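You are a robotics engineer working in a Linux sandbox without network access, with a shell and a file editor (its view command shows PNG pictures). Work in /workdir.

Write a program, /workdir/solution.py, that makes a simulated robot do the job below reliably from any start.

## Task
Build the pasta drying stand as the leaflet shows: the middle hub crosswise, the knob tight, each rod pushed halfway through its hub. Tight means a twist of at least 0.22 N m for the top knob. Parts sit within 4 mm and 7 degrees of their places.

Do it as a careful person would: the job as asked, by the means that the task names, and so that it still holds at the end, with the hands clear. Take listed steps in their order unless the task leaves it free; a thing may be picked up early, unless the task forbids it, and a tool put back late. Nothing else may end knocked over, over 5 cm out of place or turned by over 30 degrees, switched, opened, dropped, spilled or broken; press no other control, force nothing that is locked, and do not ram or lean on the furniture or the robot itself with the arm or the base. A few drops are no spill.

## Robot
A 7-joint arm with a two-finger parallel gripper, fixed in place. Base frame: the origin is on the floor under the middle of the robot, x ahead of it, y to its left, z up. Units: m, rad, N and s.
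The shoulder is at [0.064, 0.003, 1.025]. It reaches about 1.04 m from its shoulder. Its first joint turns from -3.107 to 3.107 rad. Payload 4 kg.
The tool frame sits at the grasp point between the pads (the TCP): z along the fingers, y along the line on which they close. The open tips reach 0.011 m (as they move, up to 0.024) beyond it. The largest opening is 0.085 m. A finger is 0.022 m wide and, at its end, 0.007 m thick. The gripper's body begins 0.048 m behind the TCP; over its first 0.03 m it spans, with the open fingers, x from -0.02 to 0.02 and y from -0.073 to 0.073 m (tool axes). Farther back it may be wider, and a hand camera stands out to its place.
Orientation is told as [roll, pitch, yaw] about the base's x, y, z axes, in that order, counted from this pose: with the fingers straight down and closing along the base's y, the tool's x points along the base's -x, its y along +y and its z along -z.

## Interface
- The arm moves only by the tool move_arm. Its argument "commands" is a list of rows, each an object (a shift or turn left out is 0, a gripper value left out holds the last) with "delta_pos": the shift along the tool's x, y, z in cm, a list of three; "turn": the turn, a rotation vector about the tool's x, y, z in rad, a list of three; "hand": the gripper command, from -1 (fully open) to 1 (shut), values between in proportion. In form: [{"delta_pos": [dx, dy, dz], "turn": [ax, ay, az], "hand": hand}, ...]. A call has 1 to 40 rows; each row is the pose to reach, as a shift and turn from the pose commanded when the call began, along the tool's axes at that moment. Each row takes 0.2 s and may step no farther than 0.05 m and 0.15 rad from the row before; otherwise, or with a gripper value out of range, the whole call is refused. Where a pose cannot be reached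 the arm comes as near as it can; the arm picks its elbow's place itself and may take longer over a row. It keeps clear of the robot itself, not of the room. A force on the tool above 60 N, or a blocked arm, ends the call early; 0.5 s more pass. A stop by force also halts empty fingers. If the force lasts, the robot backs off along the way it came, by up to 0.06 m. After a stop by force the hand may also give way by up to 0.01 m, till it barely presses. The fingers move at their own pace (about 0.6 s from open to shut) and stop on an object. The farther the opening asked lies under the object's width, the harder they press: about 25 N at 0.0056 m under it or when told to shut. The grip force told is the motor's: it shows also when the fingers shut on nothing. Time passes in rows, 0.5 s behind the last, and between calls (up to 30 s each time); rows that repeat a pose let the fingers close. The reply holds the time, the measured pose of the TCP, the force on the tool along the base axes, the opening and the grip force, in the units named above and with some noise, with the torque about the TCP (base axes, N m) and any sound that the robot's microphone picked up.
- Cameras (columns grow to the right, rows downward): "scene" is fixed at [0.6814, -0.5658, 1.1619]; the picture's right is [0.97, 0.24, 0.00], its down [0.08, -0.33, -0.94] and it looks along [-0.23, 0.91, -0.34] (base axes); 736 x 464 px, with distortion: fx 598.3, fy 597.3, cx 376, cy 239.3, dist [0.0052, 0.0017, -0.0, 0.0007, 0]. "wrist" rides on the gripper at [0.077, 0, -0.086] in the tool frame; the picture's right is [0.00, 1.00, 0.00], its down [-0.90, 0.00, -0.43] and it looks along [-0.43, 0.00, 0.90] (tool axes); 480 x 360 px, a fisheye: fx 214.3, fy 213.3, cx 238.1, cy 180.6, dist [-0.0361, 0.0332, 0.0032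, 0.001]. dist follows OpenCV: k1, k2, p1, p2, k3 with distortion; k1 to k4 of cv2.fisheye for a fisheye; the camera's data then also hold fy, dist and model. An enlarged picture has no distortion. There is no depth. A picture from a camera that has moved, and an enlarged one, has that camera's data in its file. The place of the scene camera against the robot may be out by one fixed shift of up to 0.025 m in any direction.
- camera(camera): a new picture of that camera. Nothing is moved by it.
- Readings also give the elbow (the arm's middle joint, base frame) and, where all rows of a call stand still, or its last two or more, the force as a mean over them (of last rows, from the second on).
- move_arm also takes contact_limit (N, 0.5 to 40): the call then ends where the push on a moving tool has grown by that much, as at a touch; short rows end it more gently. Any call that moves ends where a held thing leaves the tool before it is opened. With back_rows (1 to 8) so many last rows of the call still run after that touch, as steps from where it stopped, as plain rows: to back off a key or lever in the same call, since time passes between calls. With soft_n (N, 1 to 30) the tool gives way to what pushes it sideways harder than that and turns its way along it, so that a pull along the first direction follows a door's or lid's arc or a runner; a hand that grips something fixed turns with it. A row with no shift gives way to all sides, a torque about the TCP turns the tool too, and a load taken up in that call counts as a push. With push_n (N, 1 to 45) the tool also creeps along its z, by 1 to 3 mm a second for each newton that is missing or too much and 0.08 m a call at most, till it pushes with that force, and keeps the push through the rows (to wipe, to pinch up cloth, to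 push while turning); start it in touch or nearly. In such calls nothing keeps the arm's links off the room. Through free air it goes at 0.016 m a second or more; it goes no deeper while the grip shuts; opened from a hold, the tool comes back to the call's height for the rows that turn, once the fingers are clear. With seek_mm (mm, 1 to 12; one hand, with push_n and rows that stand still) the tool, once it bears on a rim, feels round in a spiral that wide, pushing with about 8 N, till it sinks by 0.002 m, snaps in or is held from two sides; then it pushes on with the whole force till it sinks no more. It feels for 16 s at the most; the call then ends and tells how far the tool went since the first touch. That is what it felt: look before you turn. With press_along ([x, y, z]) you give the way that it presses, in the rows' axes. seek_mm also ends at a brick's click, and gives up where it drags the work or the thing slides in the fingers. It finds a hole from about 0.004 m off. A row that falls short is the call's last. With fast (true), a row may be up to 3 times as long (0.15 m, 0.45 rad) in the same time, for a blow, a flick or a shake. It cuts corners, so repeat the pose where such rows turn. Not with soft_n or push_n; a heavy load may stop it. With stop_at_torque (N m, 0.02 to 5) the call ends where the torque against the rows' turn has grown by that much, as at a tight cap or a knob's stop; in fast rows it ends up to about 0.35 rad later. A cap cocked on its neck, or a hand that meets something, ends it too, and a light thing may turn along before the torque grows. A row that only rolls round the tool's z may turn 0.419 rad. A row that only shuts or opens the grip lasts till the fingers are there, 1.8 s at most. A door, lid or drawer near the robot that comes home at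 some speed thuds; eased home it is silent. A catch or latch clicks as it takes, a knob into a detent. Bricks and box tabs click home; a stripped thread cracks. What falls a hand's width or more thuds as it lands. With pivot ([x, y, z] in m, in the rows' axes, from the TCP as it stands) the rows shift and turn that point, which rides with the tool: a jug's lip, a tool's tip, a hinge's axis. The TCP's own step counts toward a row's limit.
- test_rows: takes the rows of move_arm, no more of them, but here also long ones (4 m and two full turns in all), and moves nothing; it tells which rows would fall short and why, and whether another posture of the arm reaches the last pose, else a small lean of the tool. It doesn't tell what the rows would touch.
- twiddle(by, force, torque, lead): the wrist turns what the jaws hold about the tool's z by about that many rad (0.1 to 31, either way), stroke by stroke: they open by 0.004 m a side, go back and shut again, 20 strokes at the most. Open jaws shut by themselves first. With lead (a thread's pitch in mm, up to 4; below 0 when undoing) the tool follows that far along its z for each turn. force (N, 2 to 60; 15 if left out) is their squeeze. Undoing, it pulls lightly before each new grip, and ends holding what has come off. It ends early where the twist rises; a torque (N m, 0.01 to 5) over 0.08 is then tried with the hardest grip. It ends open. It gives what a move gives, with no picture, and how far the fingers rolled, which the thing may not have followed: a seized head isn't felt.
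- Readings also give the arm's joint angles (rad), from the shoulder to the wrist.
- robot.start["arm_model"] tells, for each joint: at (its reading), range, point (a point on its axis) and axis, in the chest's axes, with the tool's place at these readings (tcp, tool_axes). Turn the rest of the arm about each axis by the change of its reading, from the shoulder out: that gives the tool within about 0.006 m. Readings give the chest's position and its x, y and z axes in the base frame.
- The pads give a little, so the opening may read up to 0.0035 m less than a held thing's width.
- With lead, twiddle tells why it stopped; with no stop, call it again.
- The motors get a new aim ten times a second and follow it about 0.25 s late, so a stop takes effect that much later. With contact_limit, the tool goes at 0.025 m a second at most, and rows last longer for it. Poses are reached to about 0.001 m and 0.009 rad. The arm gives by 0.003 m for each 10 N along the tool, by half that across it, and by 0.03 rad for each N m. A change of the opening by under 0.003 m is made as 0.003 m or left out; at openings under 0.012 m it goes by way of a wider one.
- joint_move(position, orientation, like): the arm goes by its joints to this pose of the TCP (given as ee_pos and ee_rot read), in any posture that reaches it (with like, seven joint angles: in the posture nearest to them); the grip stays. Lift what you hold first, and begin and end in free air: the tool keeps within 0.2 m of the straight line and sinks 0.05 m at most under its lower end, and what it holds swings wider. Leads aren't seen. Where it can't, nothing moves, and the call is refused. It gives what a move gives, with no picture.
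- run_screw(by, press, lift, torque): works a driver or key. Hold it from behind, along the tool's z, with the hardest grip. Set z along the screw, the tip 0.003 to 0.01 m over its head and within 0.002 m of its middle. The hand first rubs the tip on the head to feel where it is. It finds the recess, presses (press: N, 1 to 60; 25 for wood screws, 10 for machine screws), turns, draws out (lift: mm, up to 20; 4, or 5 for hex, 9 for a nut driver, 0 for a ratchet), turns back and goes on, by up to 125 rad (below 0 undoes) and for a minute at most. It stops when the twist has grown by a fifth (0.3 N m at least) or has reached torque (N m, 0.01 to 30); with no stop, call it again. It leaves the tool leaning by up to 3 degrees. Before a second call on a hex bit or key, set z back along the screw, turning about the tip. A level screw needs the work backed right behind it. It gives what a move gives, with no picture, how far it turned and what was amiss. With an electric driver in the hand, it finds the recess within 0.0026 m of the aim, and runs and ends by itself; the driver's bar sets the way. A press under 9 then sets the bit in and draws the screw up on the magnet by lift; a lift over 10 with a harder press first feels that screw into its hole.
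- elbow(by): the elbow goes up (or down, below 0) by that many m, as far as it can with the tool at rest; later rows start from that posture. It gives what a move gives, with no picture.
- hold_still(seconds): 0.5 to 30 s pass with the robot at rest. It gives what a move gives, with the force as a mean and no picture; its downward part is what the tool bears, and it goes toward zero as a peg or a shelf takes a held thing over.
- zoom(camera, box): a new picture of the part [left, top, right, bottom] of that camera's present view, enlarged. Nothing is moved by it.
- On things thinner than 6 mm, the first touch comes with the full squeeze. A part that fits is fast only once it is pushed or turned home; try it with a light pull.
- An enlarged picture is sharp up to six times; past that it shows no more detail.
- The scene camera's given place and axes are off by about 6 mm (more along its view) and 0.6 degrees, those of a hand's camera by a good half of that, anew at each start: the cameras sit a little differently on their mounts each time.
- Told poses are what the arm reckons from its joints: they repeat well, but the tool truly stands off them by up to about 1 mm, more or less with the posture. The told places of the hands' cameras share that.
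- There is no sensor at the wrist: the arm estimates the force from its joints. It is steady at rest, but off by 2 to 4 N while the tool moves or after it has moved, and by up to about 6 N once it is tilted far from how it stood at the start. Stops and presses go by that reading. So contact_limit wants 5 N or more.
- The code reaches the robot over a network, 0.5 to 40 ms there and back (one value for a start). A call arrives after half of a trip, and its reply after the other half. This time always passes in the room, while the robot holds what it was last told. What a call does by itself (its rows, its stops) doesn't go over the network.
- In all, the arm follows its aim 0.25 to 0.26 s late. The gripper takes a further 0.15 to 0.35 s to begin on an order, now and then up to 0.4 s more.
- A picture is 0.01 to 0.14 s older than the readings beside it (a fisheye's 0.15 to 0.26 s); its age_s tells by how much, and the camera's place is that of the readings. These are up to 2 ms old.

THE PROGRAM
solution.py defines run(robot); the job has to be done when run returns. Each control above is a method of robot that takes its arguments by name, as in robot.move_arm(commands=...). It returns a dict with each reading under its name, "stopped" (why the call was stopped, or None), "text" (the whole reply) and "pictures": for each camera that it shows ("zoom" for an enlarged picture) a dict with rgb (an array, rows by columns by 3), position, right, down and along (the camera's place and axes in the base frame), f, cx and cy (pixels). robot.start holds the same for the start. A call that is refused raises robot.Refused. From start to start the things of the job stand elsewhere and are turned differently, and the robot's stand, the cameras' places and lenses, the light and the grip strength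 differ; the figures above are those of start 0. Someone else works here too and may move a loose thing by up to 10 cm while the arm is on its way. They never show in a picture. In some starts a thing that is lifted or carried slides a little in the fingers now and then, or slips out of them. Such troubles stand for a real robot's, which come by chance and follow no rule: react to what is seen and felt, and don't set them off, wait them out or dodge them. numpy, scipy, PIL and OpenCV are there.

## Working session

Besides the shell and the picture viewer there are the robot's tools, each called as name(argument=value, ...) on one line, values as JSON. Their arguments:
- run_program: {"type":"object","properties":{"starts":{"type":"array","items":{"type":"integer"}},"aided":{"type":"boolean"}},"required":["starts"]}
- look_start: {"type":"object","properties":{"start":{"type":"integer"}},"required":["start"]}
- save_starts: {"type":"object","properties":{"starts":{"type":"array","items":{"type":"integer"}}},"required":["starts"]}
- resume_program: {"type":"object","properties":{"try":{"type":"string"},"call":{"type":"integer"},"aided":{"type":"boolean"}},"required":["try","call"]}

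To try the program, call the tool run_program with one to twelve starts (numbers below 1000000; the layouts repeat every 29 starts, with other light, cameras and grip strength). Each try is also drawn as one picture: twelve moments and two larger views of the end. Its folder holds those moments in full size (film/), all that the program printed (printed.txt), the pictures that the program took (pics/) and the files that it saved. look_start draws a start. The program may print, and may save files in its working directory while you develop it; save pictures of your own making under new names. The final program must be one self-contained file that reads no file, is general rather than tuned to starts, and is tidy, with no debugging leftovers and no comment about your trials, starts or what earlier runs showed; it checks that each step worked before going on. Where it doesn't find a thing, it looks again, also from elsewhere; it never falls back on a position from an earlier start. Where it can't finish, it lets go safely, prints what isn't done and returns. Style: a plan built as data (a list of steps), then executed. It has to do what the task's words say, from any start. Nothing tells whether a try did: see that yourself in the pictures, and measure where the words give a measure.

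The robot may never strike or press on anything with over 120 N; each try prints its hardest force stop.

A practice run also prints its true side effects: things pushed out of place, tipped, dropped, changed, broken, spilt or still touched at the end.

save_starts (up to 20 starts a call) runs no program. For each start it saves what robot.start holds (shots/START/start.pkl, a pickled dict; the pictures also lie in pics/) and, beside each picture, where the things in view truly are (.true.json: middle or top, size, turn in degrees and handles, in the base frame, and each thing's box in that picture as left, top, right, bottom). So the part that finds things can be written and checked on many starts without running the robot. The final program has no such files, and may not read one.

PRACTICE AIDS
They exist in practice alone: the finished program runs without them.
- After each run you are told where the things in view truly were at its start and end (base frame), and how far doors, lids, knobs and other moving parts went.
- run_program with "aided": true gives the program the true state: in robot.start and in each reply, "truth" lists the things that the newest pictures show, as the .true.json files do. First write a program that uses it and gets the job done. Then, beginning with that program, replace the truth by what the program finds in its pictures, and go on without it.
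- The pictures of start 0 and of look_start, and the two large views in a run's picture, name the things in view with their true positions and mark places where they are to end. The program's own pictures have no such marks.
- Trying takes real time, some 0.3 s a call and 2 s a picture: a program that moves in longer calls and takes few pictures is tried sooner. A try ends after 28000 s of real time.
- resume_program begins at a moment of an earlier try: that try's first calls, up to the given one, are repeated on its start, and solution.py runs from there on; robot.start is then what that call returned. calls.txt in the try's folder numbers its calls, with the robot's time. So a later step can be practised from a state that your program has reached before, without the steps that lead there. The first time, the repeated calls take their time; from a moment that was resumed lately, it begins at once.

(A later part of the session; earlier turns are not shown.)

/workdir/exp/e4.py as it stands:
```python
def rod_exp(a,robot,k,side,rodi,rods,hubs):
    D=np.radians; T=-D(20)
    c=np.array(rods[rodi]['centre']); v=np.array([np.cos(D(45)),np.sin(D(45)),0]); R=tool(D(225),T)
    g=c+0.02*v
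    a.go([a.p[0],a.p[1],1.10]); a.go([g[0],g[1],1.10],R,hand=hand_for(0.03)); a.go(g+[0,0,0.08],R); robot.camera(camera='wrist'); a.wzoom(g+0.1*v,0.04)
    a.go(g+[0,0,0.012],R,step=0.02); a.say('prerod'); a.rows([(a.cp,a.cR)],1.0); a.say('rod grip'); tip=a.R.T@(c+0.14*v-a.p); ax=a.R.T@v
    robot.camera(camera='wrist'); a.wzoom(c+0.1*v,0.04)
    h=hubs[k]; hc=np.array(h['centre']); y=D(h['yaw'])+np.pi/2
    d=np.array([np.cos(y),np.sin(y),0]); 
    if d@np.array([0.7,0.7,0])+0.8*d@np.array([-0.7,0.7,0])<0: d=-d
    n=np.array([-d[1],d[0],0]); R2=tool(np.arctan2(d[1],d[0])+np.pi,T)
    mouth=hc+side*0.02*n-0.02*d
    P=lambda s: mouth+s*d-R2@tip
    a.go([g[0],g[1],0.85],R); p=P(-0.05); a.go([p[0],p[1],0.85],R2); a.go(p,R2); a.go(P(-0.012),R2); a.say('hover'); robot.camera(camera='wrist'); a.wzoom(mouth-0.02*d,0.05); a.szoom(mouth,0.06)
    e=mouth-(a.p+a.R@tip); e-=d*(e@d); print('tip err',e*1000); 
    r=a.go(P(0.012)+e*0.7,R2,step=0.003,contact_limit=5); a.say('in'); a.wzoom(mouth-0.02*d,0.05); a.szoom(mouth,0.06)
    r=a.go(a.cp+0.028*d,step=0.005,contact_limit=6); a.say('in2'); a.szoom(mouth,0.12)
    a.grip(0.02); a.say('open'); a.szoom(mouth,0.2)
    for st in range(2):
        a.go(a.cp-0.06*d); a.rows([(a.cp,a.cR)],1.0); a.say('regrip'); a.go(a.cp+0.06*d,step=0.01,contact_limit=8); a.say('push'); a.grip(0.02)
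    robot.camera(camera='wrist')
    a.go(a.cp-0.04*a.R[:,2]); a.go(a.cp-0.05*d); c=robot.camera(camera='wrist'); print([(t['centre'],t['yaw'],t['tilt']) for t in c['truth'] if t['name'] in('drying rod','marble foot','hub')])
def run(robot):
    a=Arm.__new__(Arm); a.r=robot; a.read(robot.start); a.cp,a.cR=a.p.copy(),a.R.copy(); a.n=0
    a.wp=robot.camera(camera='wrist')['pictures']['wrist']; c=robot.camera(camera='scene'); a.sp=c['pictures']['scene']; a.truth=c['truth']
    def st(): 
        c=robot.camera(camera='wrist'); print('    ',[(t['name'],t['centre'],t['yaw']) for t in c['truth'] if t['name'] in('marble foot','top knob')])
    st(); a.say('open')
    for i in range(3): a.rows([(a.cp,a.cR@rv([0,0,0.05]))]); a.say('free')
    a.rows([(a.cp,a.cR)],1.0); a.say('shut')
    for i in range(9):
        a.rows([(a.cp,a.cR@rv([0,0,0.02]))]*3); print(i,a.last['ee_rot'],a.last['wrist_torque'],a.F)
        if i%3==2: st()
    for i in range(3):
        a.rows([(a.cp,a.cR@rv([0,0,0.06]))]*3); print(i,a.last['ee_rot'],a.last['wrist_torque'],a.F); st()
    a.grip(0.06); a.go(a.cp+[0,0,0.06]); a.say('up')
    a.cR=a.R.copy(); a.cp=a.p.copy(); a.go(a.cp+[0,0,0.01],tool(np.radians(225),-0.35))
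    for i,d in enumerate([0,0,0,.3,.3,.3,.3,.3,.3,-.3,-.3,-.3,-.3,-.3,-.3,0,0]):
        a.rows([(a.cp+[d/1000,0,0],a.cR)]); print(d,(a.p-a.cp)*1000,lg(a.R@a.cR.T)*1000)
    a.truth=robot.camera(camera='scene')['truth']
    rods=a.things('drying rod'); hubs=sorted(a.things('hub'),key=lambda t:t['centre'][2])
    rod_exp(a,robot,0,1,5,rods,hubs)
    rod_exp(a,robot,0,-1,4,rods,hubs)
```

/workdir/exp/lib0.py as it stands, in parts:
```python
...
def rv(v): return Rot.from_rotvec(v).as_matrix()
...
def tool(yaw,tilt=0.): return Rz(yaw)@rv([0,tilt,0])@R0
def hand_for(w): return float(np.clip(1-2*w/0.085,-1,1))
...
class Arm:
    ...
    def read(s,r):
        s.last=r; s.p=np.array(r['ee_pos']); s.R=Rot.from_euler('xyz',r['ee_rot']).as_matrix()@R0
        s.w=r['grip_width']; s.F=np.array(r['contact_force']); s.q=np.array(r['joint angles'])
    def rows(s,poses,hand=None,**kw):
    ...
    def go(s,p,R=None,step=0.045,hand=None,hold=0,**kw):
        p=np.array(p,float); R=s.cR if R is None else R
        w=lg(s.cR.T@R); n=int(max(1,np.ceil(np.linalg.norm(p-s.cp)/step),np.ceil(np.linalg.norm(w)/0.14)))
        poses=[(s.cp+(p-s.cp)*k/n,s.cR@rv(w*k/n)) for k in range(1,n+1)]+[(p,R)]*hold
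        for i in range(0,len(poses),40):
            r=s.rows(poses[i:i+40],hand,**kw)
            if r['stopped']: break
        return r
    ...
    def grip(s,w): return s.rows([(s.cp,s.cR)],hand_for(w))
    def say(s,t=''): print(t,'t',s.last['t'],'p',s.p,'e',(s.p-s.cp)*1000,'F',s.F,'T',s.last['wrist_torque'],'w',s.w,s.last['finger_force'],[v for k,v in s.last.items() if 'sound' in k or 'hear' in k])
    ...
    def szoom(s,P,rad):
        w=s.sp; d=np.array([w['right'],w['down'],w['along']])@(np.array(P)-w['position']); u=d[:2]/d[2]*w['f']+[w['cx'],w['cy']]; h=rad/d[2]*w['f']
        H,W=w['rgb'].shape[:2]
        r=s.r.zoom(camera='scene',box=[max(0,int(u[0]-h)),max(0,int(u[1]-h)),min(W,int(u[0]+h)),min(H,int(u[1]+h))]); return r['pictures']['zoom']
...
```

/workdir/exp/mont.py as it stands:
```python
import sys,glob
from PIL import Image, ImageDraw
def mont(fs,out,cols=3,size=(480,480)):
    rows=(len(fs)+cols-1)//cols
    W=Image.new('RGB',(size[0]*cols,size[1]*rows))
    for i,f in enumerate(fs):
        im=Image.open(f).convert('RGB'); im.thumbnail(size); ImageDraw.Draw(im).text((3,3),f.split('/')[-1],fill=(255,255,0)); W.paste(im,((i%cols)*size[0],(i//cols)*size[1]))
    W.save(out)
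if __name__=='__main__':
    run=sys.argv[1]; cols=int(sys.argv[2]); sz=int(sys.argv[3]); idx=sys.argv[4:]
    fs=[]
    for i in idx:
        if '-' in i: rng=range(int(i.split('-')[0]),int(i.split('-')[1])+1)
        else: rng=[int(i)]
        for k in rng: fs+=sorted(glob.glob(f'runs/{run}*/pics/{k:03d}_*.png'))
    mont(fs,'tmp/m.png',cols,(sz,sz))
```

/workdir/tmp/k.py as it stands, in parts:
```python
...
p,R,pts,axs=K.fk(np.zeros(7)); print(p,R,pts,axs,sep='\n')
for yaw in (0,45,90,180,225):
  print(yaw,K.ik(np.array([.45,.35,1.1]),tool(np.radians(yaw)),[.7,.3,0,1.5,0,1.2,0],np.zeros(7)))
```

resume_program(try="007_start2", call=150, aided=true)

```text
start 2: the program ran to its end; ended at 462 s after 116 calls; force stops 0; side effects: none; picture: runs/008_start2/film.png
truly, at the start (base frame, m): marble foot middle [0.466, 0.326, 0.89], turned -134.0 degrees; collar middle [0.275, 0.561, 0.77], turned 28.0 degrees; hub middle [0.137, 0.466, 0.766], turned -40.0 degrees; collar middle [0.175, 0.378, 0.77], turned 43.0 degrees; hub middle [0.201, 0.529, 0.766], turned -46.0 degrees; collar middle [0.334, 0.551, 0.77], turned -25.0 degrees; hub middle [0.219, 0.621, 0.766], turned 9.0 degrees; drying rod middle [0.537, 0.21, 0.771], turned -45.0 degrees; drying rod middle [0.563, 0.184, 0.771], turned -45.0 degrees; drying rod middle [0.589, 0.157, 0.771], turned -45.0 degrees; drying rod middle [0.615, 0.131, 0.771], turned -45.0 degrees; drying rod middle [0.641, 0.104, 0.771], turned -45.0 degrees; drying rod middle [0.667, 0.078, 0.771], turned -45.0 degrees; top knob middle [0.279, 0.271, 0.769], turned 106.0 degrees
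truly, at the end (base frame, m): marble foot middle [0.465, 0.327, 0.89], turned -135.0 degrees; collar middle [0.465, 0.327, 0.968], turned 42.0 degrees; hub middle [0.465, 0.327, 0.872], turned -139.0 degrees; collar middle [0.464, 0.326, 0.904], turned 44.0 degrees; hub middle [0.465, 0.327, 0.936], turned -45.0 degrees; collar middle [0.464, 0.326, 0.84], turned -45.0 degrees; hub middle [0.465, 0.327, 1.0], turned 40.0 degrees; drying rod middle [0.537, 0.21, 0.771], turned -45.0 degrees; drying rod middle [0.563, 0.184, 0.771], turned -45.0 degrees; drying rod middle [0.589, 0.157, 0.771], turned -45.0 degrees; drying rod middle [0.613, 0.13, 0.771], turned -45.0 degrees; drying rod middle [0.601, 0.209, 0.781], turned 41.0 degrees; drying rod middle [0.562, 0.187, 0.781], turned -42.0 degrees; top knob middle [0.465, 0.327, 1.031], turned 54.0 degrees; pasta board middle [0.412, 0.337, 0.756], turned -45.0 degrees; pasta stand leaflet middle [0.611, 0.512, 0.873], turned -45.0 degrees
36], -47.0, 0), ([0.464, 0.324, 1.0], 38.0, 0), ([0.537, 0.21, 0.771], -45.0, 90), ([0.563, 0.184, 0.771], -45.0, 90), ([0.589, 0.157, 0.771], -45.0, 90), ([0.615, 0.131, 0.771], -45.0, 90), ([0.641, 0.105, 0.771], -45.0, 90), ([0.567, 0.184, 0.781], 42.0, 90)]
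  resync [ 0.0326 -0.0264  0.0001] [-0.2337  0.0013 -0.6317]
  extra {'out of reach, approached as far as the arm can': 'row 7 (row 7: joint 6 at its end (1 is at the shoulder); short by 0.007 m and 0.105 rad)'}
  resync [-0.0023  0.0017 -0.0039] [-0.007   0.002   0.0083]
prerod t 436.5 p [0.6574 0.1164 0.7869] e [0. 0. 0.] F [ 1.6 -0.1  3.3] T [0.12, 0.11, 0.01] w 0.03 0.1 []
rod grip t 438.0 p [0.6553 0.1178 0.7838] e [-2.1  1.4 -3.1] F [-0.5  1.7  0.5] T [0.06, 0.17, -0.08] w 0.0096 37.8 []
  resync [0.0017 0.0001 0.0037] [ 0.0059 -0.0019 -0.003 ]
hover t 444.1 p [0.5859 0.2247 0.8854] e [ 2.443  -2.3544  0.5911] F [ 3.1 -4.2  4. ] T [0.6, 0.62, -0.13] w 0.0096 38.0 []
tip err [-0.2432 -0.219  -1.5624]
  stopped: stopped in row 3: the force on the tool changed by as much as was asked; the commanded pose now lies on the row's line, as far along as the tool got
in t 445.2 p [0.5855 0.2253 0.8858] e [0. 0. 0.] F [ 0.6 -2.5  3.9] T [0.35, 0.46, -0.13] w 0.0096 38.2 []
  stopped: stopped in row 3: the force on the tool changed by as much as was asked; the commanded pose now lies on the row's line, as far along as the tool got
in2 t 446.3 p [0.5852 0.2256 0.8853] e [0. 0. 0.] F [ 1.  -1.7  3.1] T [0.21, 0.38, -0.12] w 0.0096 37.9 []
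open t 447.4 p [0.5855 0.2255 0.8858] e [ 0.3 -0.1  0.5] F [ 0.2 -2.2  3.5] T [0.52, 0.4, -0.06] w 0.0204 0.0 []
regrip t 449.4 p [0.625  0.1812 0.8855] e [-0.3478  0.1887  0.2   ] F [ 0.  -2.   1.2] T [0.18, 0.18, -0.1] w 0.0 27.6 []
push t 452.5 p [0.5861 0.2243 0.8858] e [ 0.9 -1.3  0.5] F [ 2.1 -4.1  2.7] T [0.54, 0.54, 0.09] w 0.0 28.3 []
  resync [ 0.0005  0.0002 -0.0008] [-0.0003 -0.02    0.0019]
regrip t 455.8 p [0.6248 0.1808 0.8861] e [0. 0. 0.] F [ 1.6 -0.4  1.8] T [0.11, 0.46, -0.34] w 0.0 30.7 []
push t 458.7 p [0.5855 0.2243 0.8864] e [ 0.8478 -1.0887  0.3   ] F [ 2.9 -2.3  2.2] T [0.42, 0.45, -0.33] w 0.0 30.6 []
[([0.465, 0.327, 0.89], -135.0, 0), ([0.465, 0.327, 0.872], -139.0, 0), ([0.465, 0.327, 0.936], -45.0, 0), ([0.465, 0.327, 1.0], 40.0, 0), ([0.537, 0.21, 0.771], -45.0, 90), ([0.563, 0.184, 0.771], -45.0, 90), ([0.589, 0.157, 0.771], -45.0, 90), ([0.613, 0.13, 0.771], -45.0, 90), ([0.601, 0.209, 0.781], 41.0, 90), ([0.562, 0.187, 0.781], -42.0, 90)]
```

```bash
cd /workdir; head -62 runs/008_start2/printed.txt | cut -c1-150; ls runs/008_start2/pics | grep png | tr '\n' ' '
```

```text
     [('marble foot', [0.466, 0.326, 0.89], -134.0), ('top knob', [0.466, 0.326, 1.031], 56.0)]
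open t 363.7 p [0.4655 0.3262 1.0367] e [0. 0. 0.] F [ 0.1 -0.7  1.3] T [0.17, 0.22, 0.03] w 0.0544 0.0 []
free t 364.5 p [0.4657 0.3261 1.0369] e [ 0.2 -0.1  0.2] F [ 0.4 -1.5  0.7] T [0.26, 0.13, -0.09] w 0.0544 0.1 []
free t 365.2 p [0.4656 0.3262 1.0368] e [0.1 0.  0.1] F [1.6 0.  0. ] T [0.12, 0.37, -0.15] w 0.0544 0.1 []
free t 365.9 p [0.4657 0.3262 1.0368] e [0.2 0.  0.1] F [-0.8 -0.9  1.3] T [0.06, 0.02, -0.11] w 0.0544 0.0 []
shut t 367.5 p [0.4656 0.3263 1.0369] e [0.1 0.1 0.2] F [-0.6 -1.   1.1] T [0.05, -0.02, -0.05] w 0.0368 37.6 []
0 [-0.01, -0.012, 1.958] [0.11, 0.17, 0.17] [ 0.4 -1.2  1.4]
1 [-0.011, -0.012, 1.943] [0.0, 0.04, 0.25] [-0.5 -0.2  1.6]
2 [-0.01, -0.012, 1.925] [0.05, 0.16, 0.16] [ 1.2 -0.5  0.4]
     [('marble foot', [0.466, 0.326, 0.89], -134.0), ('top knob', [0.466, 0.326, 1.031], 55.0)]
3 [-0.011, -0.012, 1.899] [0.11, 0.3, 0.24] [ 1.1 -0.8  1.2]
4 [-0.009, -0.013, 1.885] [0.32, 0.21, 0.26] [ 0.4 -2.   0.1]
5 [-0.009, -0.012, 1.861] [0.04, 0.23, 0.37] [ 0.5 -1.7  1.2]
     [('marble foot', [0.466, 0.326, 0.89], -135.0), ('top knob', [0.466, 0.326, 1.031], 55.0)]
6 [-0.009, -0.011, 1.847] [0.05, -0.08, 0.36] [ 0.  -1.  -0.9]
7 [-0.005, -0.015, 1.822] [0.0, -0.01, 0.22] [ 1.5 -0.1  1.7]
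8 [-0.005, -0.018, 1.797] [0.08, 0.2, 0.28] [ 1.4 -0.7  2.2]
     [('marble foot', [0.466, 0.326, 0.89], -135.0), ('top knob', [0.466, 0.326, 1.031], 54.0)]
0 [-0.005, -0.017, 1.742] [0.15, 0.14, 0.23] [ 0.  -0.9  0.8]
     [('marble foot', [0.466, 0.326, 0.89], -135.0), ('top knob', [0.466, 0.326, 1.031], 54.0)]
1 [-0.005, -0.017, 1.677] [0.06, 0.02, 0.05] [-0.1  0.   1.5]
     [('marble foot', [0.466, 0.326, 0.89], -135.0), ('top knob', [0.466, 0.326, 1.031], 54.0)]
2 [-0.005, -0.017, 1.613] [0.04, 0.04, 0.0] [-1.1 -1.9  1.5]
     [('marble foot', [0.466, 0.326, 0.89], -135.0), ('top knob', [0.466, 0.326, 1.031], 54.0)]
up t 383.0 p [0.4657 0.3263 1.097 ] e [0.2 0.1 0.3] F [-0.7  1.   0.1] T [-0.15, -0.04, -0.21] w 0.0608 0.1 []
  resync [0.0001 0.0008 0.0033] [0.1469 0.0669 0.7752]
  extra {'out of reach, approached as far as the arm can': 'row 12 (row 12: joint 6 at its end (1 is at the shoulder); short by 0.001 m and 0.105 rad)
0 [-0.1  0.   0.2] [ 0.9709 -0.0215 -1.2387]
0 [-0.1  0.   0.1] [ 0.9709 -0.0215 -1.2387]
0 [-0.1  0.   0.1] [ 0.9709 -0.0215 -1.2387]
0.3 [-0.4  0.   0.1] [ 0.9709 -0.0215 -1.2387]
0.3 [-0.7  0.   0.1] [ 0.9709 -0.0215 -1.2387]
0.3 [-0.  -0.2  0. ] [ 2.8691 -2.0639 -1.7131]
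0.3 [-0.3 -0.1  0.2] [ 2.8691 -2.0639 -1.7131]
0.3 [-0.6 -0.1 -0.1] [ 0.9269 -2.021  -1.2377]
0.3 [-0.9 -0.1  0. ] [ 2.8691 -2.0639 -1.7131]
-0.3 [-0.6 -0.1  0. ] [ 2.8691 -2.0639 -1.7131]
-0.3 [-0.3 -0.1  0. ] [ 2.8691 -2.0639 -1.7131]
-0.3 [-0.  -0.1  0. ] [ 2.8691 -2.0639 -1.7131]
-0.3 [ 0.3 -0.1  0. ] [ 2.8691 -2.0639 -1.7131]
-0.3 [-0.4  0.2 -0.1] [ 2.8691 -2.0639 -1.7131]
-0.3 [0.  0.1 0. ] [ 2.8691 -2.0639 -1.7131]
0 [ 0.   0.1 -0.1] [ 2.8691 -2.0639 -1.7131]
0 [ 0.   0.1 -0.1] [ 2.8691 -2.0639 -1.7131]
  resync [ 0.202  -0.2178  0.0003] [0.1454 0.0644 0.7267]
  extra {'out of reach, approached as far as the arm can': 'row 1 (row 1: joint 6 at its end (1 is at the shoulder); short by 0.019 m and 0.052 rad)'}
prerod t 404.1 p [0.6827 0.0921 0.7834] e [ 1.5579 -0.0421  0.4   ] F [ 0.6 -1.7  1.6] T [0.38, 0.1, -0.15] w 0.0296 0.1 []
rod grip t 405.2 p [0.6821 0.0926 0.7833] e [0.9579 0.4579 0.3   ] F [-1.   0.3  0.7] T [0.24, 0.16, -0.38] w 0.0096 37.5 []
  resync [-0.0038  0.0051 -0.0001] [-0.0009  0.0011  0.003 ]
hover t 410.4 p [0.5562 0.1955 0.8842] e [0. 0. 0.] F [ 6.3 -5.8  2.1] T [0.47, 0.84, -0.12] w 0.0096 38.1 []
tip err [ 0.2178  0.1961 -0.2564]
  stopped: stopped in row 5: the force on the tool changed by as much as was asked; the commanded pose now lies on the row's line, as far along as the
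in t 412.0 p [0.5527 0.1992 0.8854] e [0. 0. 0.] F [ 4.3 -6.7 -0.7] T [0.46, 0.43, -0.12] w 0.0096 37.8 []
  stopped: stopped in row 3: the force on the tool changed by as much as was asked; the commanded pose now lies on the row's line, as far along as the
in2 t 413.1 p [0.553  0.1985 0.8853] e [0. 0. 0.] F [ 4.3 -7.3  0.3] T [0.49, 0.58, 0.01] w 0.0096 37.6 []
open t 415.1 p [0.5533 0.1981 0.8856] e [ 0.3 -0.4  0.3] F [ 1.4 -1.   1.4] T [0.21, 0.2, -0.4] w 0.0204 0.1 []
  resync [ 0.0014 -0.0053  0.0004] [-0.0033 -0.012  -0.0038]
regrip t 417.1 p [0.5918 0.1587 0.8851] e [ 0.1 -0.5  0.2] F [-0.1 -0.5  0.1] T [0.09, 0.04, -0.2] w 0.0 27.1 []
  stopped: stopped in row 7: the force on the tool changed by as much as was asked; the commanded pose now lies on the row's line, as far along as the
push t 420.2 p [0.5568 0.1966 0.8856] e [0. 0. 0.] F [-0.2 -1.4  1.1] T [0.19, 0.1, -0.11] w 0.0 27.2 []
regrip t 424.0 p [0.5974 0.1537 0.8855] e [ 0.4522  1.6887 -0.1   ] F [ 1.4 -1.6  0.4] T [0.32, 0.43, -0.17] w 0.0 30.7 []
push t 426.9 p [0.558  0.1965 0.8862] e [ 1.2 -0.1  0.6] F [ 3.4 -4.6  2. ] T [0.5, 0.44, -0.26] w 0.0 30.2 []
180_wrist.png 181_scene.png 182_wrist.png 190_wrist.png 194_wrist.png 198_wrist.png 200_wrist.png 202_wrist.png 204_wrist.png 226_scene.png 230_wrist.png 231_zoom.png 234_wrist.png 235_zoom.png 240_wrist.png 241_zoom.png 242_zoom.png 244_zoom.png 245_zoom.png 247_zoom.png 249_zoom.png 259_wrist.png 262_wrist.png 266_wrist.png 267_zoom.png 270_wrist.png 271_zoom.png 277_wrist.png 278_zoom.png 279_zoom.png 281_zoom.png 282_zoom.png 284_zoom.png 286_zoom.png 295_wrist.png 298_wrist.png 
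```

```bash
cd /workdir; python3 exp/mont.py 008 3 480 230 234 235 240 241 242 247 277 278
```

```text
(no output)
```

View /workdir/tmp/m.png

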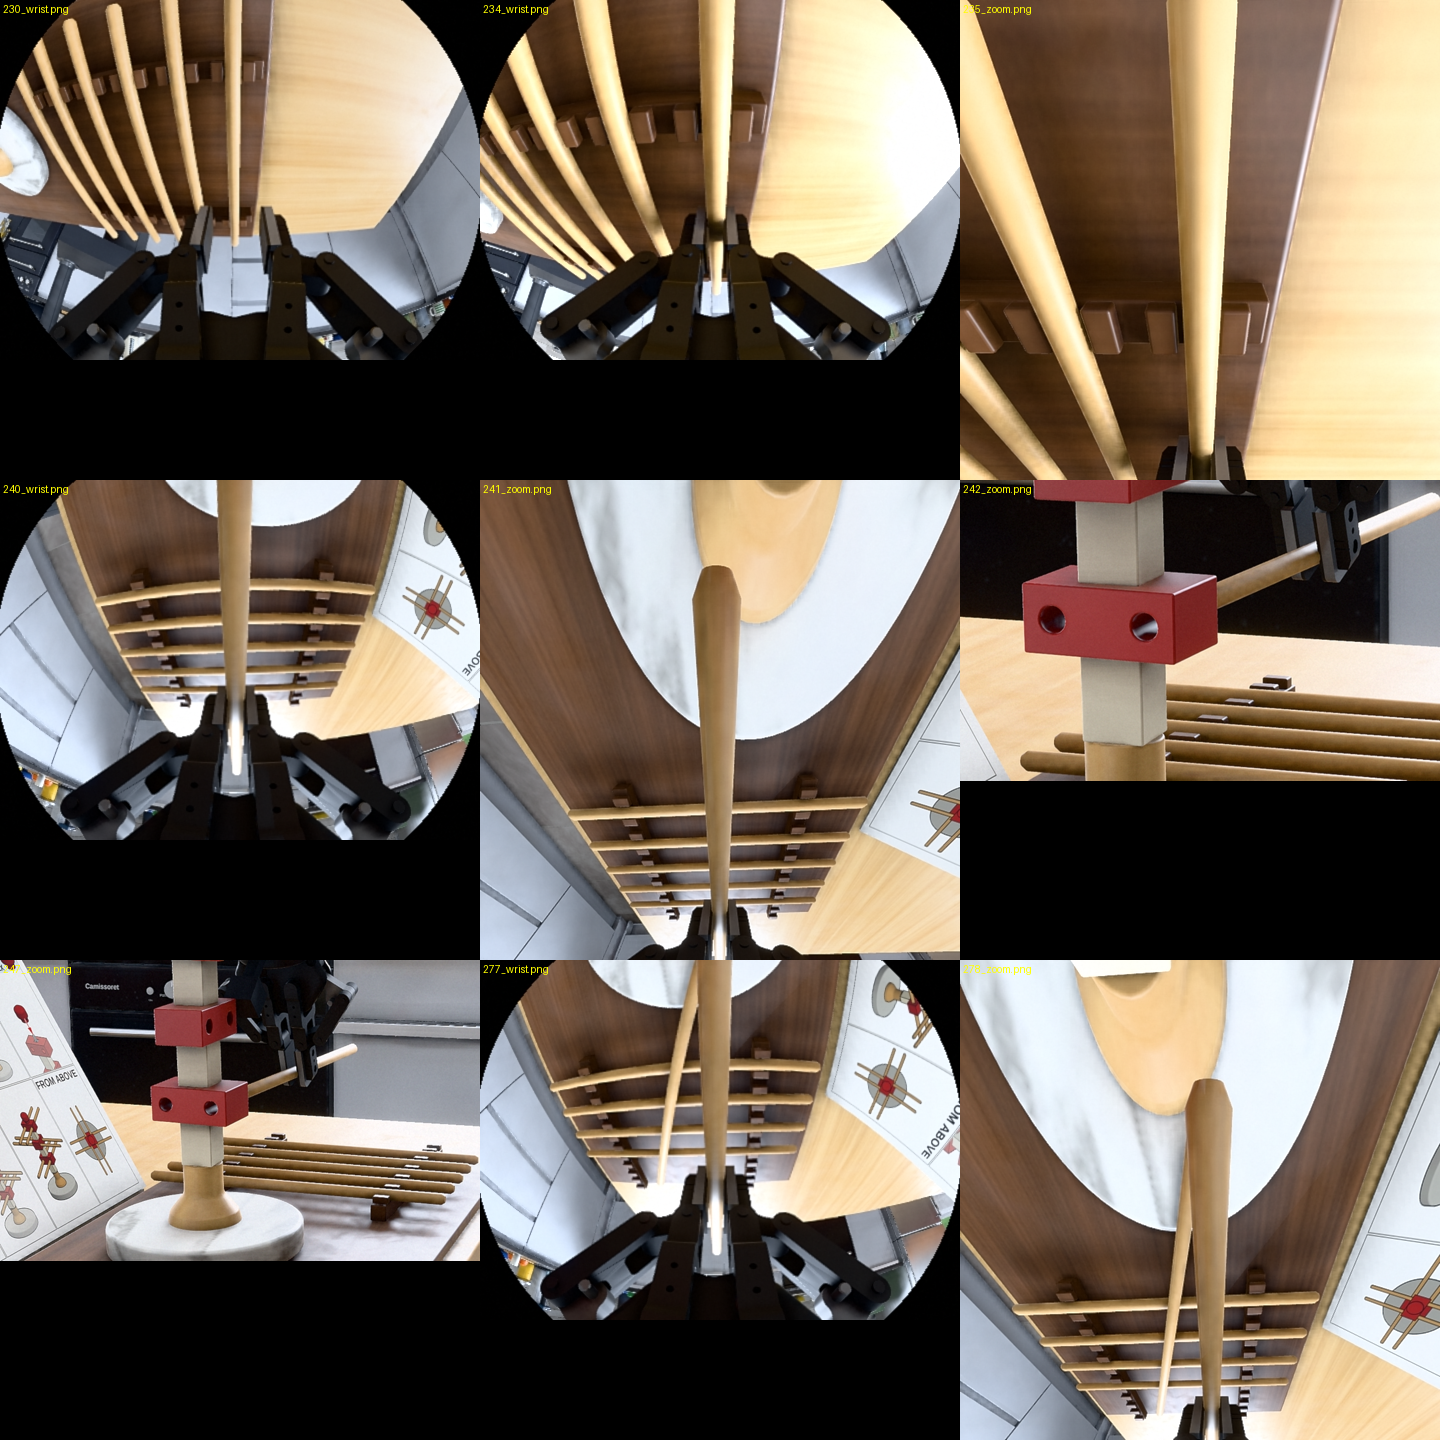

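```bash
cd /workdir; python3 - <<'E'
s=open('exp/e4.py').read()
s=s.replace("T=-D(20)","T=D(25)")
i=s.index("    def st()"); j=s.index("    a.truth=robot.camera(camera='scene')['truth']")
s=s[:i]+"""    a.go(a.cp+[0,0,0.06]); a.go([0.38,0.26,1.12],tool(np.radians(225),0.4))
"""+s[j:]
s+="""    rod_exp(a,robot,1,1,3,rods,hubs)
    for yaw in (0,45,90,135):
        a.go([0.25,0.45,0.98],tool(np.radians(150+yaw)),hand=-1 if yaw<90 else 0.5); a.szoom(a.p+[0,0,0.07],0.11)
"""
s=s.replace("a.go([a.p[0],a.p[1],1.10]); a.go([g[0],g[1],1.10],R,hand=hand_for(0.03))","a.go([a.p[0],a.p[1],1.02]); a.go([g[0],g[1],1.0],R,hand=hand_for(0.03))")
s=s.replace("    for yaw in (0,45","    a.go([a.p[0],a.p[1],1.08]); a.go([0.25,0.45,1.08])\n    for yaw in (0,45")
open('exp/e4.py','w').write(s)
E
cat exp/lib0.py exp/kin.py exp/e4.py > solution.py
```

```text
(no output)
```

resume_program(try="007_start2", call=150, aided=true)

```text
start 2: the program ran to its end; ended at 481 s after 120 calls; force stops 0; side effects: none; picture: runs/009_start2/film.png
truly, at the start (base frame, m): marble foot middle [0.466, 0.326, 0.89], turned -134.0 degrees; collar middle [0.275, 0.561, 0.77], turned 28.0 degrees; hub middle [0.137, 0.466, 0.766], turned -40.0 degrees; collar middle [0.175, 0.378, 0.77], turned 43.0 degrees; hub middle [0.201, 0.529, 0.766], turned -46.0 degrees; collar middle [0.334, 0.551, 0.77], turned -25.0 degrees; hub middle [0.219, 0.621, 0.766], turned 9.0 degrees; drying rod middle [0.537, 0.21, 0.771], turned -45.0 degrees; drying rod middle [0.563, 0.184, 0.771], turned -45.0 degrees; drying rod middle [0.589, 0.157, 0.771], turned -45.0 degrees; drying rod middle [0.615, 0.131, 0.771], turned -45.0 degrees; drying rod middle [0.641, 0.104, 0.771], turned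 -45.0 degrees; drying rod middle [0.667, 0.078, 0.771], turned -45.0 degrees; top knob middle [0.279, 0.271, 0.769], turned 106.0 degrees
truly, at the end (base frame, m): marble foot middle [0.466, 0.326, 0.89], turned -134.0 degrees; collar middle [0.466, 0.326, 0.968], turned 42.0 degrees; hub middle [0.466, 0.326, 0.872], turned -138.0 degrees; collar middle [0.466, 0.325, 0.904], turned 45.0 degrees; hub middle [0.467, 0.326, 0.936], turned -45.0 degrees; collar middle [0.466, 0.326, 0.84], turned -44.0 degrees; hub middle [0.466, 0.326, 1.0], turned 40.0 degrees; drying rod middle [0.537, 0.21, 0.771], turned -45.0 degrees; drying rod middle [0.563, 0.184, 0.771], turned -45.0 degrees; drying rod middle [0.589, 0.157, 0.771], turned -45.0 degrees; drying rod middle [0.388, 0.275, 0.933], turned -45.0 degrees; drying rod middle [0.492, 0.327, 0.871], turned 42.0 degrees; drying rod middle [0.464, 0.299, 0.871], turned 42.0 degrees; top knob middle [0.466, 0.326, 1.031], turned 56.0 degrees; pasta board middle [0.412, 0.337, 0.756], turned -45.0 degrees; pasta stand leaflet middle [0.611, 0.512, 0.873], turned -45.0 degrees
w 0.0096 37.5 []
[([0.466, 0.326, 0.89], -134.0, 0), ([0.466, 0.326, 0.872], -138.0, 0), ([0.467, 0.326, 0.936], -45.0, 0), ([0.466, 0.326, 1.0], 40.0, 0), ([0.537, 0.21, 0.771], -45.0, 90), ([0.563, 0.184, 0.771], -45.0, 90), ([0.589, 0.157, 0.771], -45.0, 90), ([0.615, 0.131, 0.771], -45.0, 90), ([0.492, 0.327, 0.871], 42.0, 90), ([0.464, 0.299, 0.871], 42.0, 90)]
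prerod t 442.5 p [0.6298 0.1446 0.7821] e [ 0.6579 -0.5421 -0.9   ] F [ 0.1 -0.3  1. ] T [-0.16, 0.15, -0.19] w 0.0296 0.2 []
rod grip t 443.6 p [0.6287 0.145  0.7822] e [-0.4421 -0.1421 -0.8   ] F [ 0.6 -0.7  2.1] T [-0.14, 0.32, -0.04] w 0.0096 38.6 []
  resync [-0.0143  0.0027  0.0003] [-0.0015 -0.0053 -0.0011]
  extra {'out of reach, approached as far as the arm can': 'row 8 (row 8: joint 4 at its end (1 is at the shoulder); short by 0.015 m and 0.0 rad)'}
hover t 452.0 p [0.3448 0.2318 0.9467] e [-0.0784 -0.695   0.1417] F [ 0.4 -1.6 -0.2] T [0.1, 0.08, -0.29] w 0.0096 37.5 []
tip err [-0.2917  0.2917 -0.3426]
in t 454.3 p [0.3618 0.2491 0.9466] e [ 0.1553 -0.5698  0.2815] F [ 0.4 -2.2  0.2] T [0.21, 0.12, -0.04] w 0.0096 37.9 []
in2 t 456.1 p [0.3814 0.2686 0.9466] e [-0.0437 -0.8688  0.2815] F [-1.6  0.9  0.5] T [-0.3, -0.1, -0.21] w 0.0096 37.6 []
open t 457.4 p [0.3815 0.2685 0.9477] e [ 0.0563 -0.9688  1.3815] F [-0.4 -0.9  0.3] T [-0.03, 0.02, -0.26] w 0.0204 0.0 []
regrip t 459.6 p [0.3387 0.2261 0.9467] e [-0.3173 -0.9423  0.3815] F [-0.1 -1.5 -0.1] T [0.11, 0.22, -0.08] w 0.0096 37.3 []
  stopped: stopped in row 3: the force on the tool changed by as much as was asked; the commanded pose now lies on the row's line, as far along as the tool got
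push t 461.3 p [0.3521 0.2394 0.9472] e [0. 0. 0.] F [ 0.3 -1.5  2.1] T [0.09, 0.18, 0.01] w 0.0096 38.6 []
regrip t 464.3 p [0.3089 0.1962 0.9469] e [-0.7736 -0.7736 -0.3   ] F [ 0.1 -1.1  1.5] T [0.11, 0.35, -0.14] w 0.0096 38.1 []
  stopped: stopped in row 2: the force on the tool changed by as much as was asked; the commanded pose now lies on the row's line, as far along as the tool got
push t 465.7 p [0.3157 0.2031 0.9471] e [0. 0. 0.] F [ 0.4 -1.1 -0.9] T [0.1, 0.28, 0.08] w 0.0096 38.2 []
[([0.466, 0.326, 0.89], -134.0, 0), ([0.466, 0.326, 0.872], -138.0, 0), ([0.467, 0.326, 0.936], -45.0, 0), ([0.466, 0.326, 1.0], 40.0, 0), ([0.537, 0.21, 0.771], -45.0, 90), ([0.563, 0.184, 0.771], -45.0, 90), ([0.589, 0.157, 0.771], -45.0, 90), ([0.388, 0.275, 0.933], -45.0, 92), ([0.492, 0.327, 0.871], 42.0, 90), ([0.464, 0.299, 0.871], 42.0, 90)]
```

```bash
cd /workdir; head -22 runs/009_start2/printed.txt | cut -c1-130; ls runs/009_start2/pics | grep png | tr '\n' ' '; python3 - <<'E'
import glob,sys
sys.path.insert(0,'exp')
from mont import mont
fs=sorted(glob.glob('runs/009_start2/pics/*.png'))
mont([fs[i] for i in (2,4,6,7,8,9,10,13,14)],'tmp/m.png',3,(480,480))
mont(fs[-4:],'tmp/m2.png',2,(736,461))
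E
```

```text
prerod t 375.7 p [0.681  0.0921 0.7833] e [-0.1421 -0.0421  0.3   ] F [0.6 1.9 2.1] T [-0.44, 0.27, -0.2] w 0.0304 0.0 []
rod grip t 377.0 p [0.681  0.0922 0.7832] e [-0.1421  0.0579  0.2   ] F [0.6 1.9 2.2] T [-0.42, 0.28, -0.22] w 0.0096 38.0 []
hover t 382.4 p [0.5527 0.1998 0.8852] e [-0.1673  0.2225  1.1594] F [ 0.5 -0.4  0.4] T [0.07, 0.04, 0.07] w 0.0096 37.9 []
tip err [-0.216  -0.1944 -1.3597]
in t 384.7 p [0.5369 0.2174 0.8834] e [0.243  0.1231 0.3112] F [ 1.4 -1.1 -0.5] T [0.28, 0.23, 0.12] w 0.0096 38.2 []
in2 t 386.4 p [0.5177 0.2382 0.8838] e [-0.2213  0.1151  0.7112] F [ 0.9 -2.2  0.1] T [0.39, 0.15, -0.1] w 0.0096 38.3 []
open t 387.5 p [0.5178 0.2381 0.8837] e [-0.1213  0.0151  0.6112] F [ 0.9 -2.3  0.3] T [0.4, 0.14, -0.12] w 0.0204 0.1 []
regrip t 389.6 p [0.5583 0.1932 0.8837] e [ 0.2309 -0.2962  0.6112] F [ 1.5 -1.2  0.6] T [0.18, 0.26, 0.16] w 0.0096 37.2 []
  stopped: stopped in row 7: the force on the tool changed by as much as was asked; the commanded pose now lies on the row's line,
push t 392.3 p [0.5278 0.2277 0.8851] e [0. 0. 0.] F [-1.   1.9  2.1] T [0.35, 0.36, 0.09] w 0.0096 38.5 []
  resync [-0.0024  0.0029  0.0016] [ 0.     0.002 -0.   ]
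regrip t 395.7 p [0.5705 0.18   0.8836] e [ 0.2 -0.2  0.1] F [-0.1 -1.6 -0.2] T [0.21, 0.12, 0.19] w 0.0096 38.1 []
  stopped: stopped in row 7: the force on the tool changed by as much as was asked; the commanded pose now lies on the row's line,
push t 398.7 p [0.5341 0.2206 0.8844] e [0. 0. 0.] F [-0.6  1.   2.2] T [0.3, 0.07, 0.06] w 0.0096 37.7 []
[([0.466, 0.326, 0.89], -134.0, 0), ([0.466, 0.326, 0.872], -138.0, 0), ([0.467, 0.326, 0.936], -45.0, 0), ([0.466, 0.326, 1.0], 4
prerod t 408.7 p [0.6566 0.1157 0.7819] e [ 1.4579 -2.4421 -1.1   ] F [ 1.  -0.3  0.8] T [-0.1, 0.3, -0.07] w 0.0296 0.1 []
rod grip t 410.0 p [0.6557 0.1184 0.7815] e [ 0.5579  0.2579 -1.5   ] F [-1.5 -0.4  1.8] T [0.24, 0.13, -0.27] w 0.0096 37.9 []
hover t 415.8 p [0.5841 0.2245 0.8824] e [ 1.876  -2.4122 -0.2994] F [ 1.6 -2.2  1. ] T [0.21, 0.11, 0.06] w 0.0096 37.9 []
tip err [-0.1249 -0.1124  0.5779]
in t 418.1 p [0.5677 0.2424 0.8826] e [ 1.6225 -2.2689 -0.5039] F [ 0.4 -1.5  0.8] T [0.5, 0.03, 0.06] w 0.0096 38.4 []
in2 t 419.8 p [0.5485 0.2637 0.8827] e [ 1.1582 -1.777  -0.4039] F [ 1.2 -0.8 -1.3] T [0.19, 0.09, -0.11] w 0.0096 38.2 []
open t 420.8 p [0.5485 0.2636 0.8822] e [ 1.1582 -1.877  -0.9039] F [ 0.4 -1.8  0.2] T [0.4, 0.07, -0.01] w 0.0204 0.1 []
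181_wrist.png 182_scene.png 185_scene.png 189_wrist.png 190_zoom.png 193_wrist.png 194_zoom.png 199_wrist.png 200_zoom.png 201_zoom.png 203_zoom.png 204_zoom.png 206_zoom.png 208_zoom.png 218_wrist.png 221_wrist.png 225_wrist.png 226_zoom.png 230_wrist.png 231_zoom.png 236_wrist.png 237_zoom.png 238_zoom.png 240_zoom.png 241_zoom.png 243_zoom.png 245_zoom.png 255_wrist.png 258_wrist.png 262_wrist.png 263_zoom.png 266_wrist.png 267_zoom.png 272_wrist.png 273_zoom.png 274_zoom.png 276_zoom.png 277_zoom.png 280_zoom.png 282_zoom.png 291_wrist.png 294_wrist.png 298_zoom.png 300_zoom.png 302_zoom.png 305_zoom.png 
```

View /workdir/tmp/m.png

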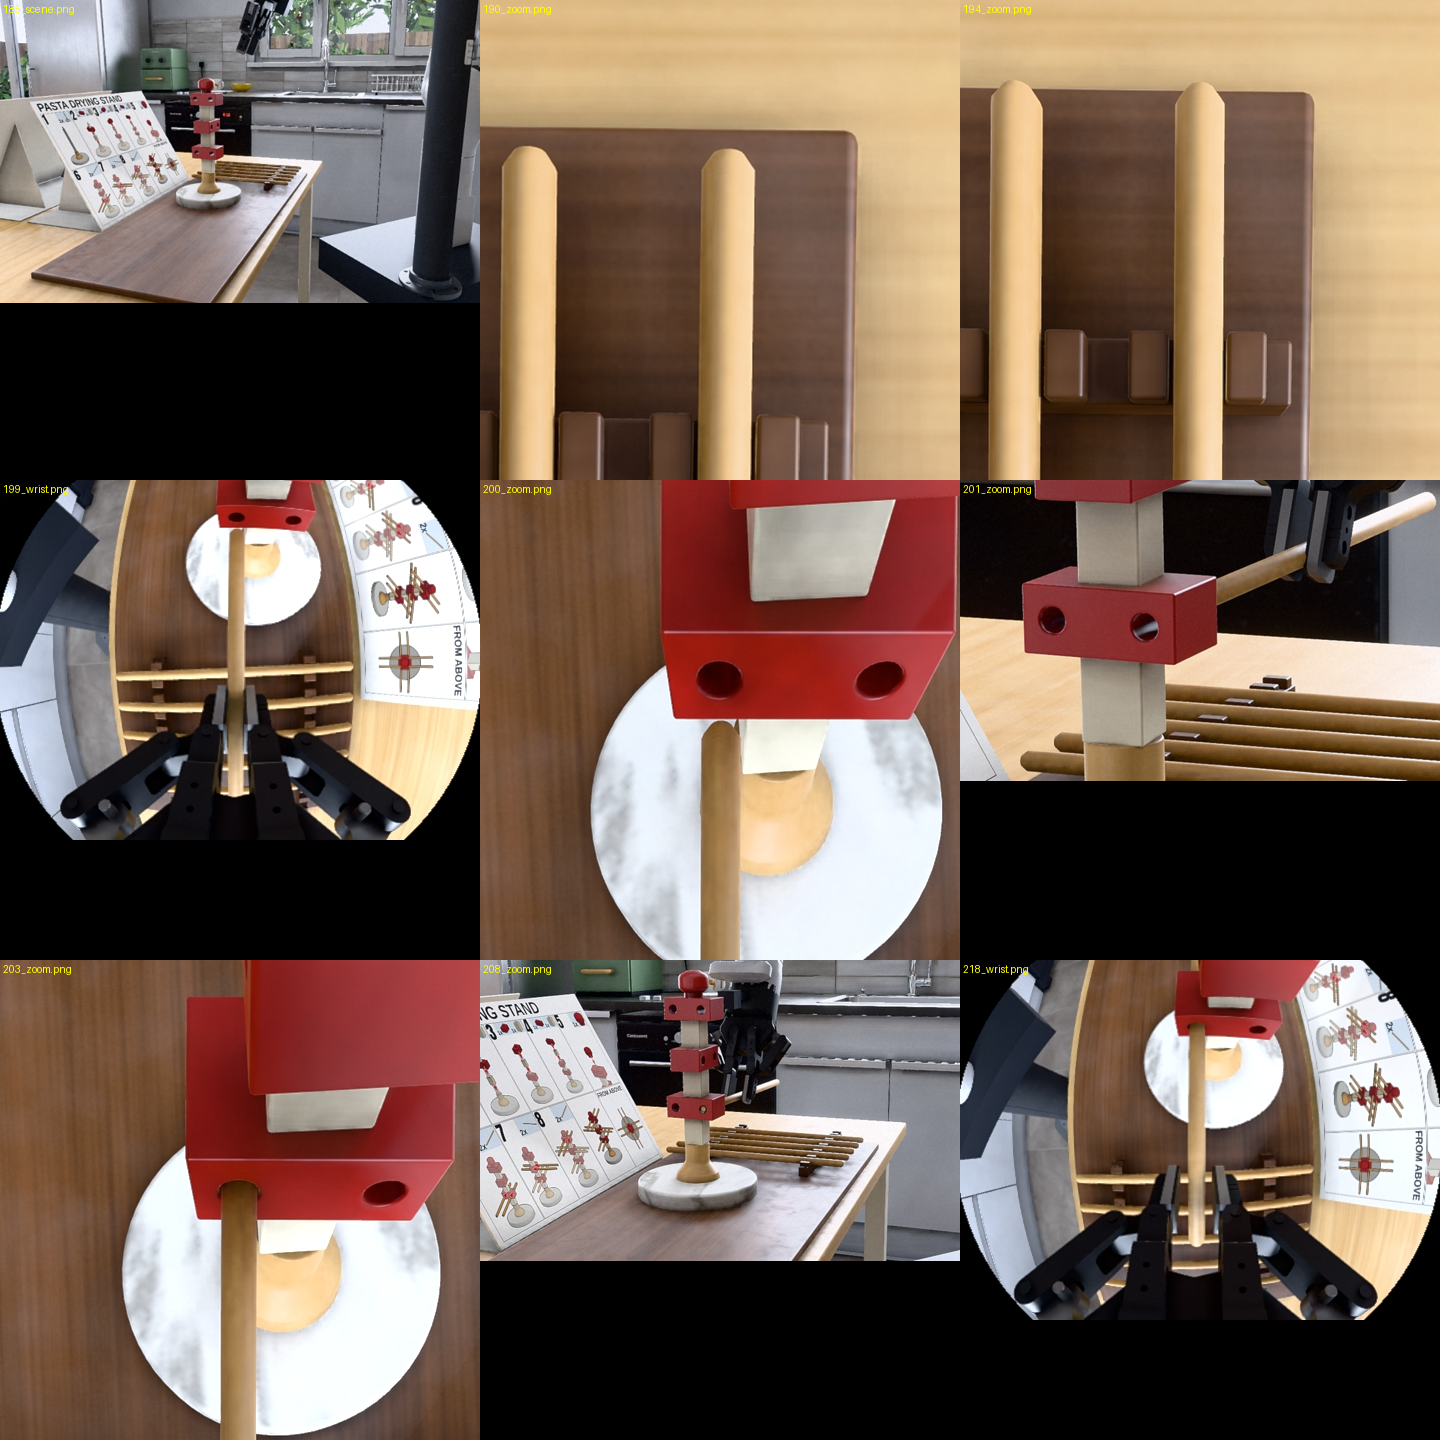

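View /workdir/tmp/m2.png

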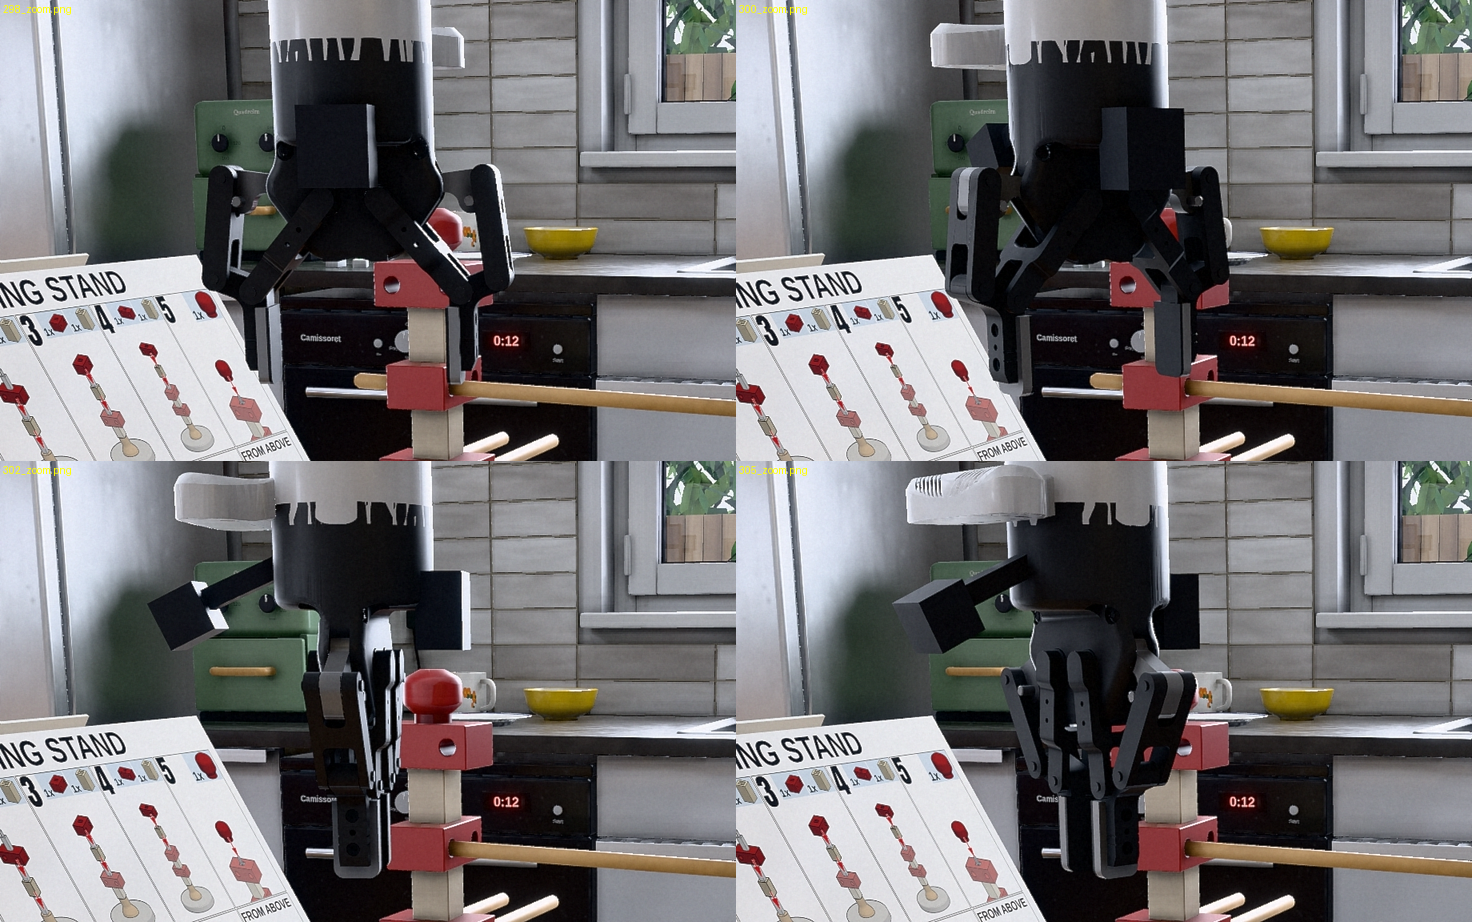

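```bash
cd /workdir; python3 - <<'E'
s=open('exp/e4.py').read()
i=s.index("    for st in range(2):"); j=s.index("    robot.camera(camera='wrist')\n    a.go(a.cp-0.04")
s=s[:i]+"""    def tr(): print('   ',[(t['centre'],t['yaw'],t['tilt']) for t in robot.camera(camera='wrist')['truth'] if t['name']=='marble foot' or (t['name']=='drying rod' and abs(t['centre'][2]-hc[2])<0.02)])
    tr()
    for st in range(2):
        a.go(a.cp-0.06*d-[0,0,0.002]); a.rows([(a.cp,a.cR)],1.0); a.say('regrip'); a.szoom(mouth-0.08*d,0.1); tr()
        Rd=rv(n*0.03); Rk=a.cR; a.go(hc+Rd@(a.cp-hc),Rd@a.cR); a.szoom(mouth-0.08*d,0.1); tr()
        for i in range(4): a.go(a.cp+0.015*d,step=0.005,hold=3); a.say('push')
        tr(); a.grip(0.02); a.go(a.cp,Rk); tr()
"""+s[j:]
i=s.index("    rod_exp(a,robot,0,1,5")
s=s[:i]+"    rod_exp(a,robot,2,1,5,rods,hubs)\n    print(robot.elbow(by=0.3)['text'])\n"
s=s.replace("a.go([p[0],p[1],0.85],R2); a.go(p,R2)","a.go([g[0],g[1],p[2]],R); a.go(p,R2)")
open('exp/e5.py','w').write(s)
E
cat exp/lib0.py exp/kin.py exp/e5.py > solution.py; tail -3 runs/007_start6/calls.txt
```

```text
147 309.2 s zoom
148 371.2 s twiddle
149 371.2 s zoom
```

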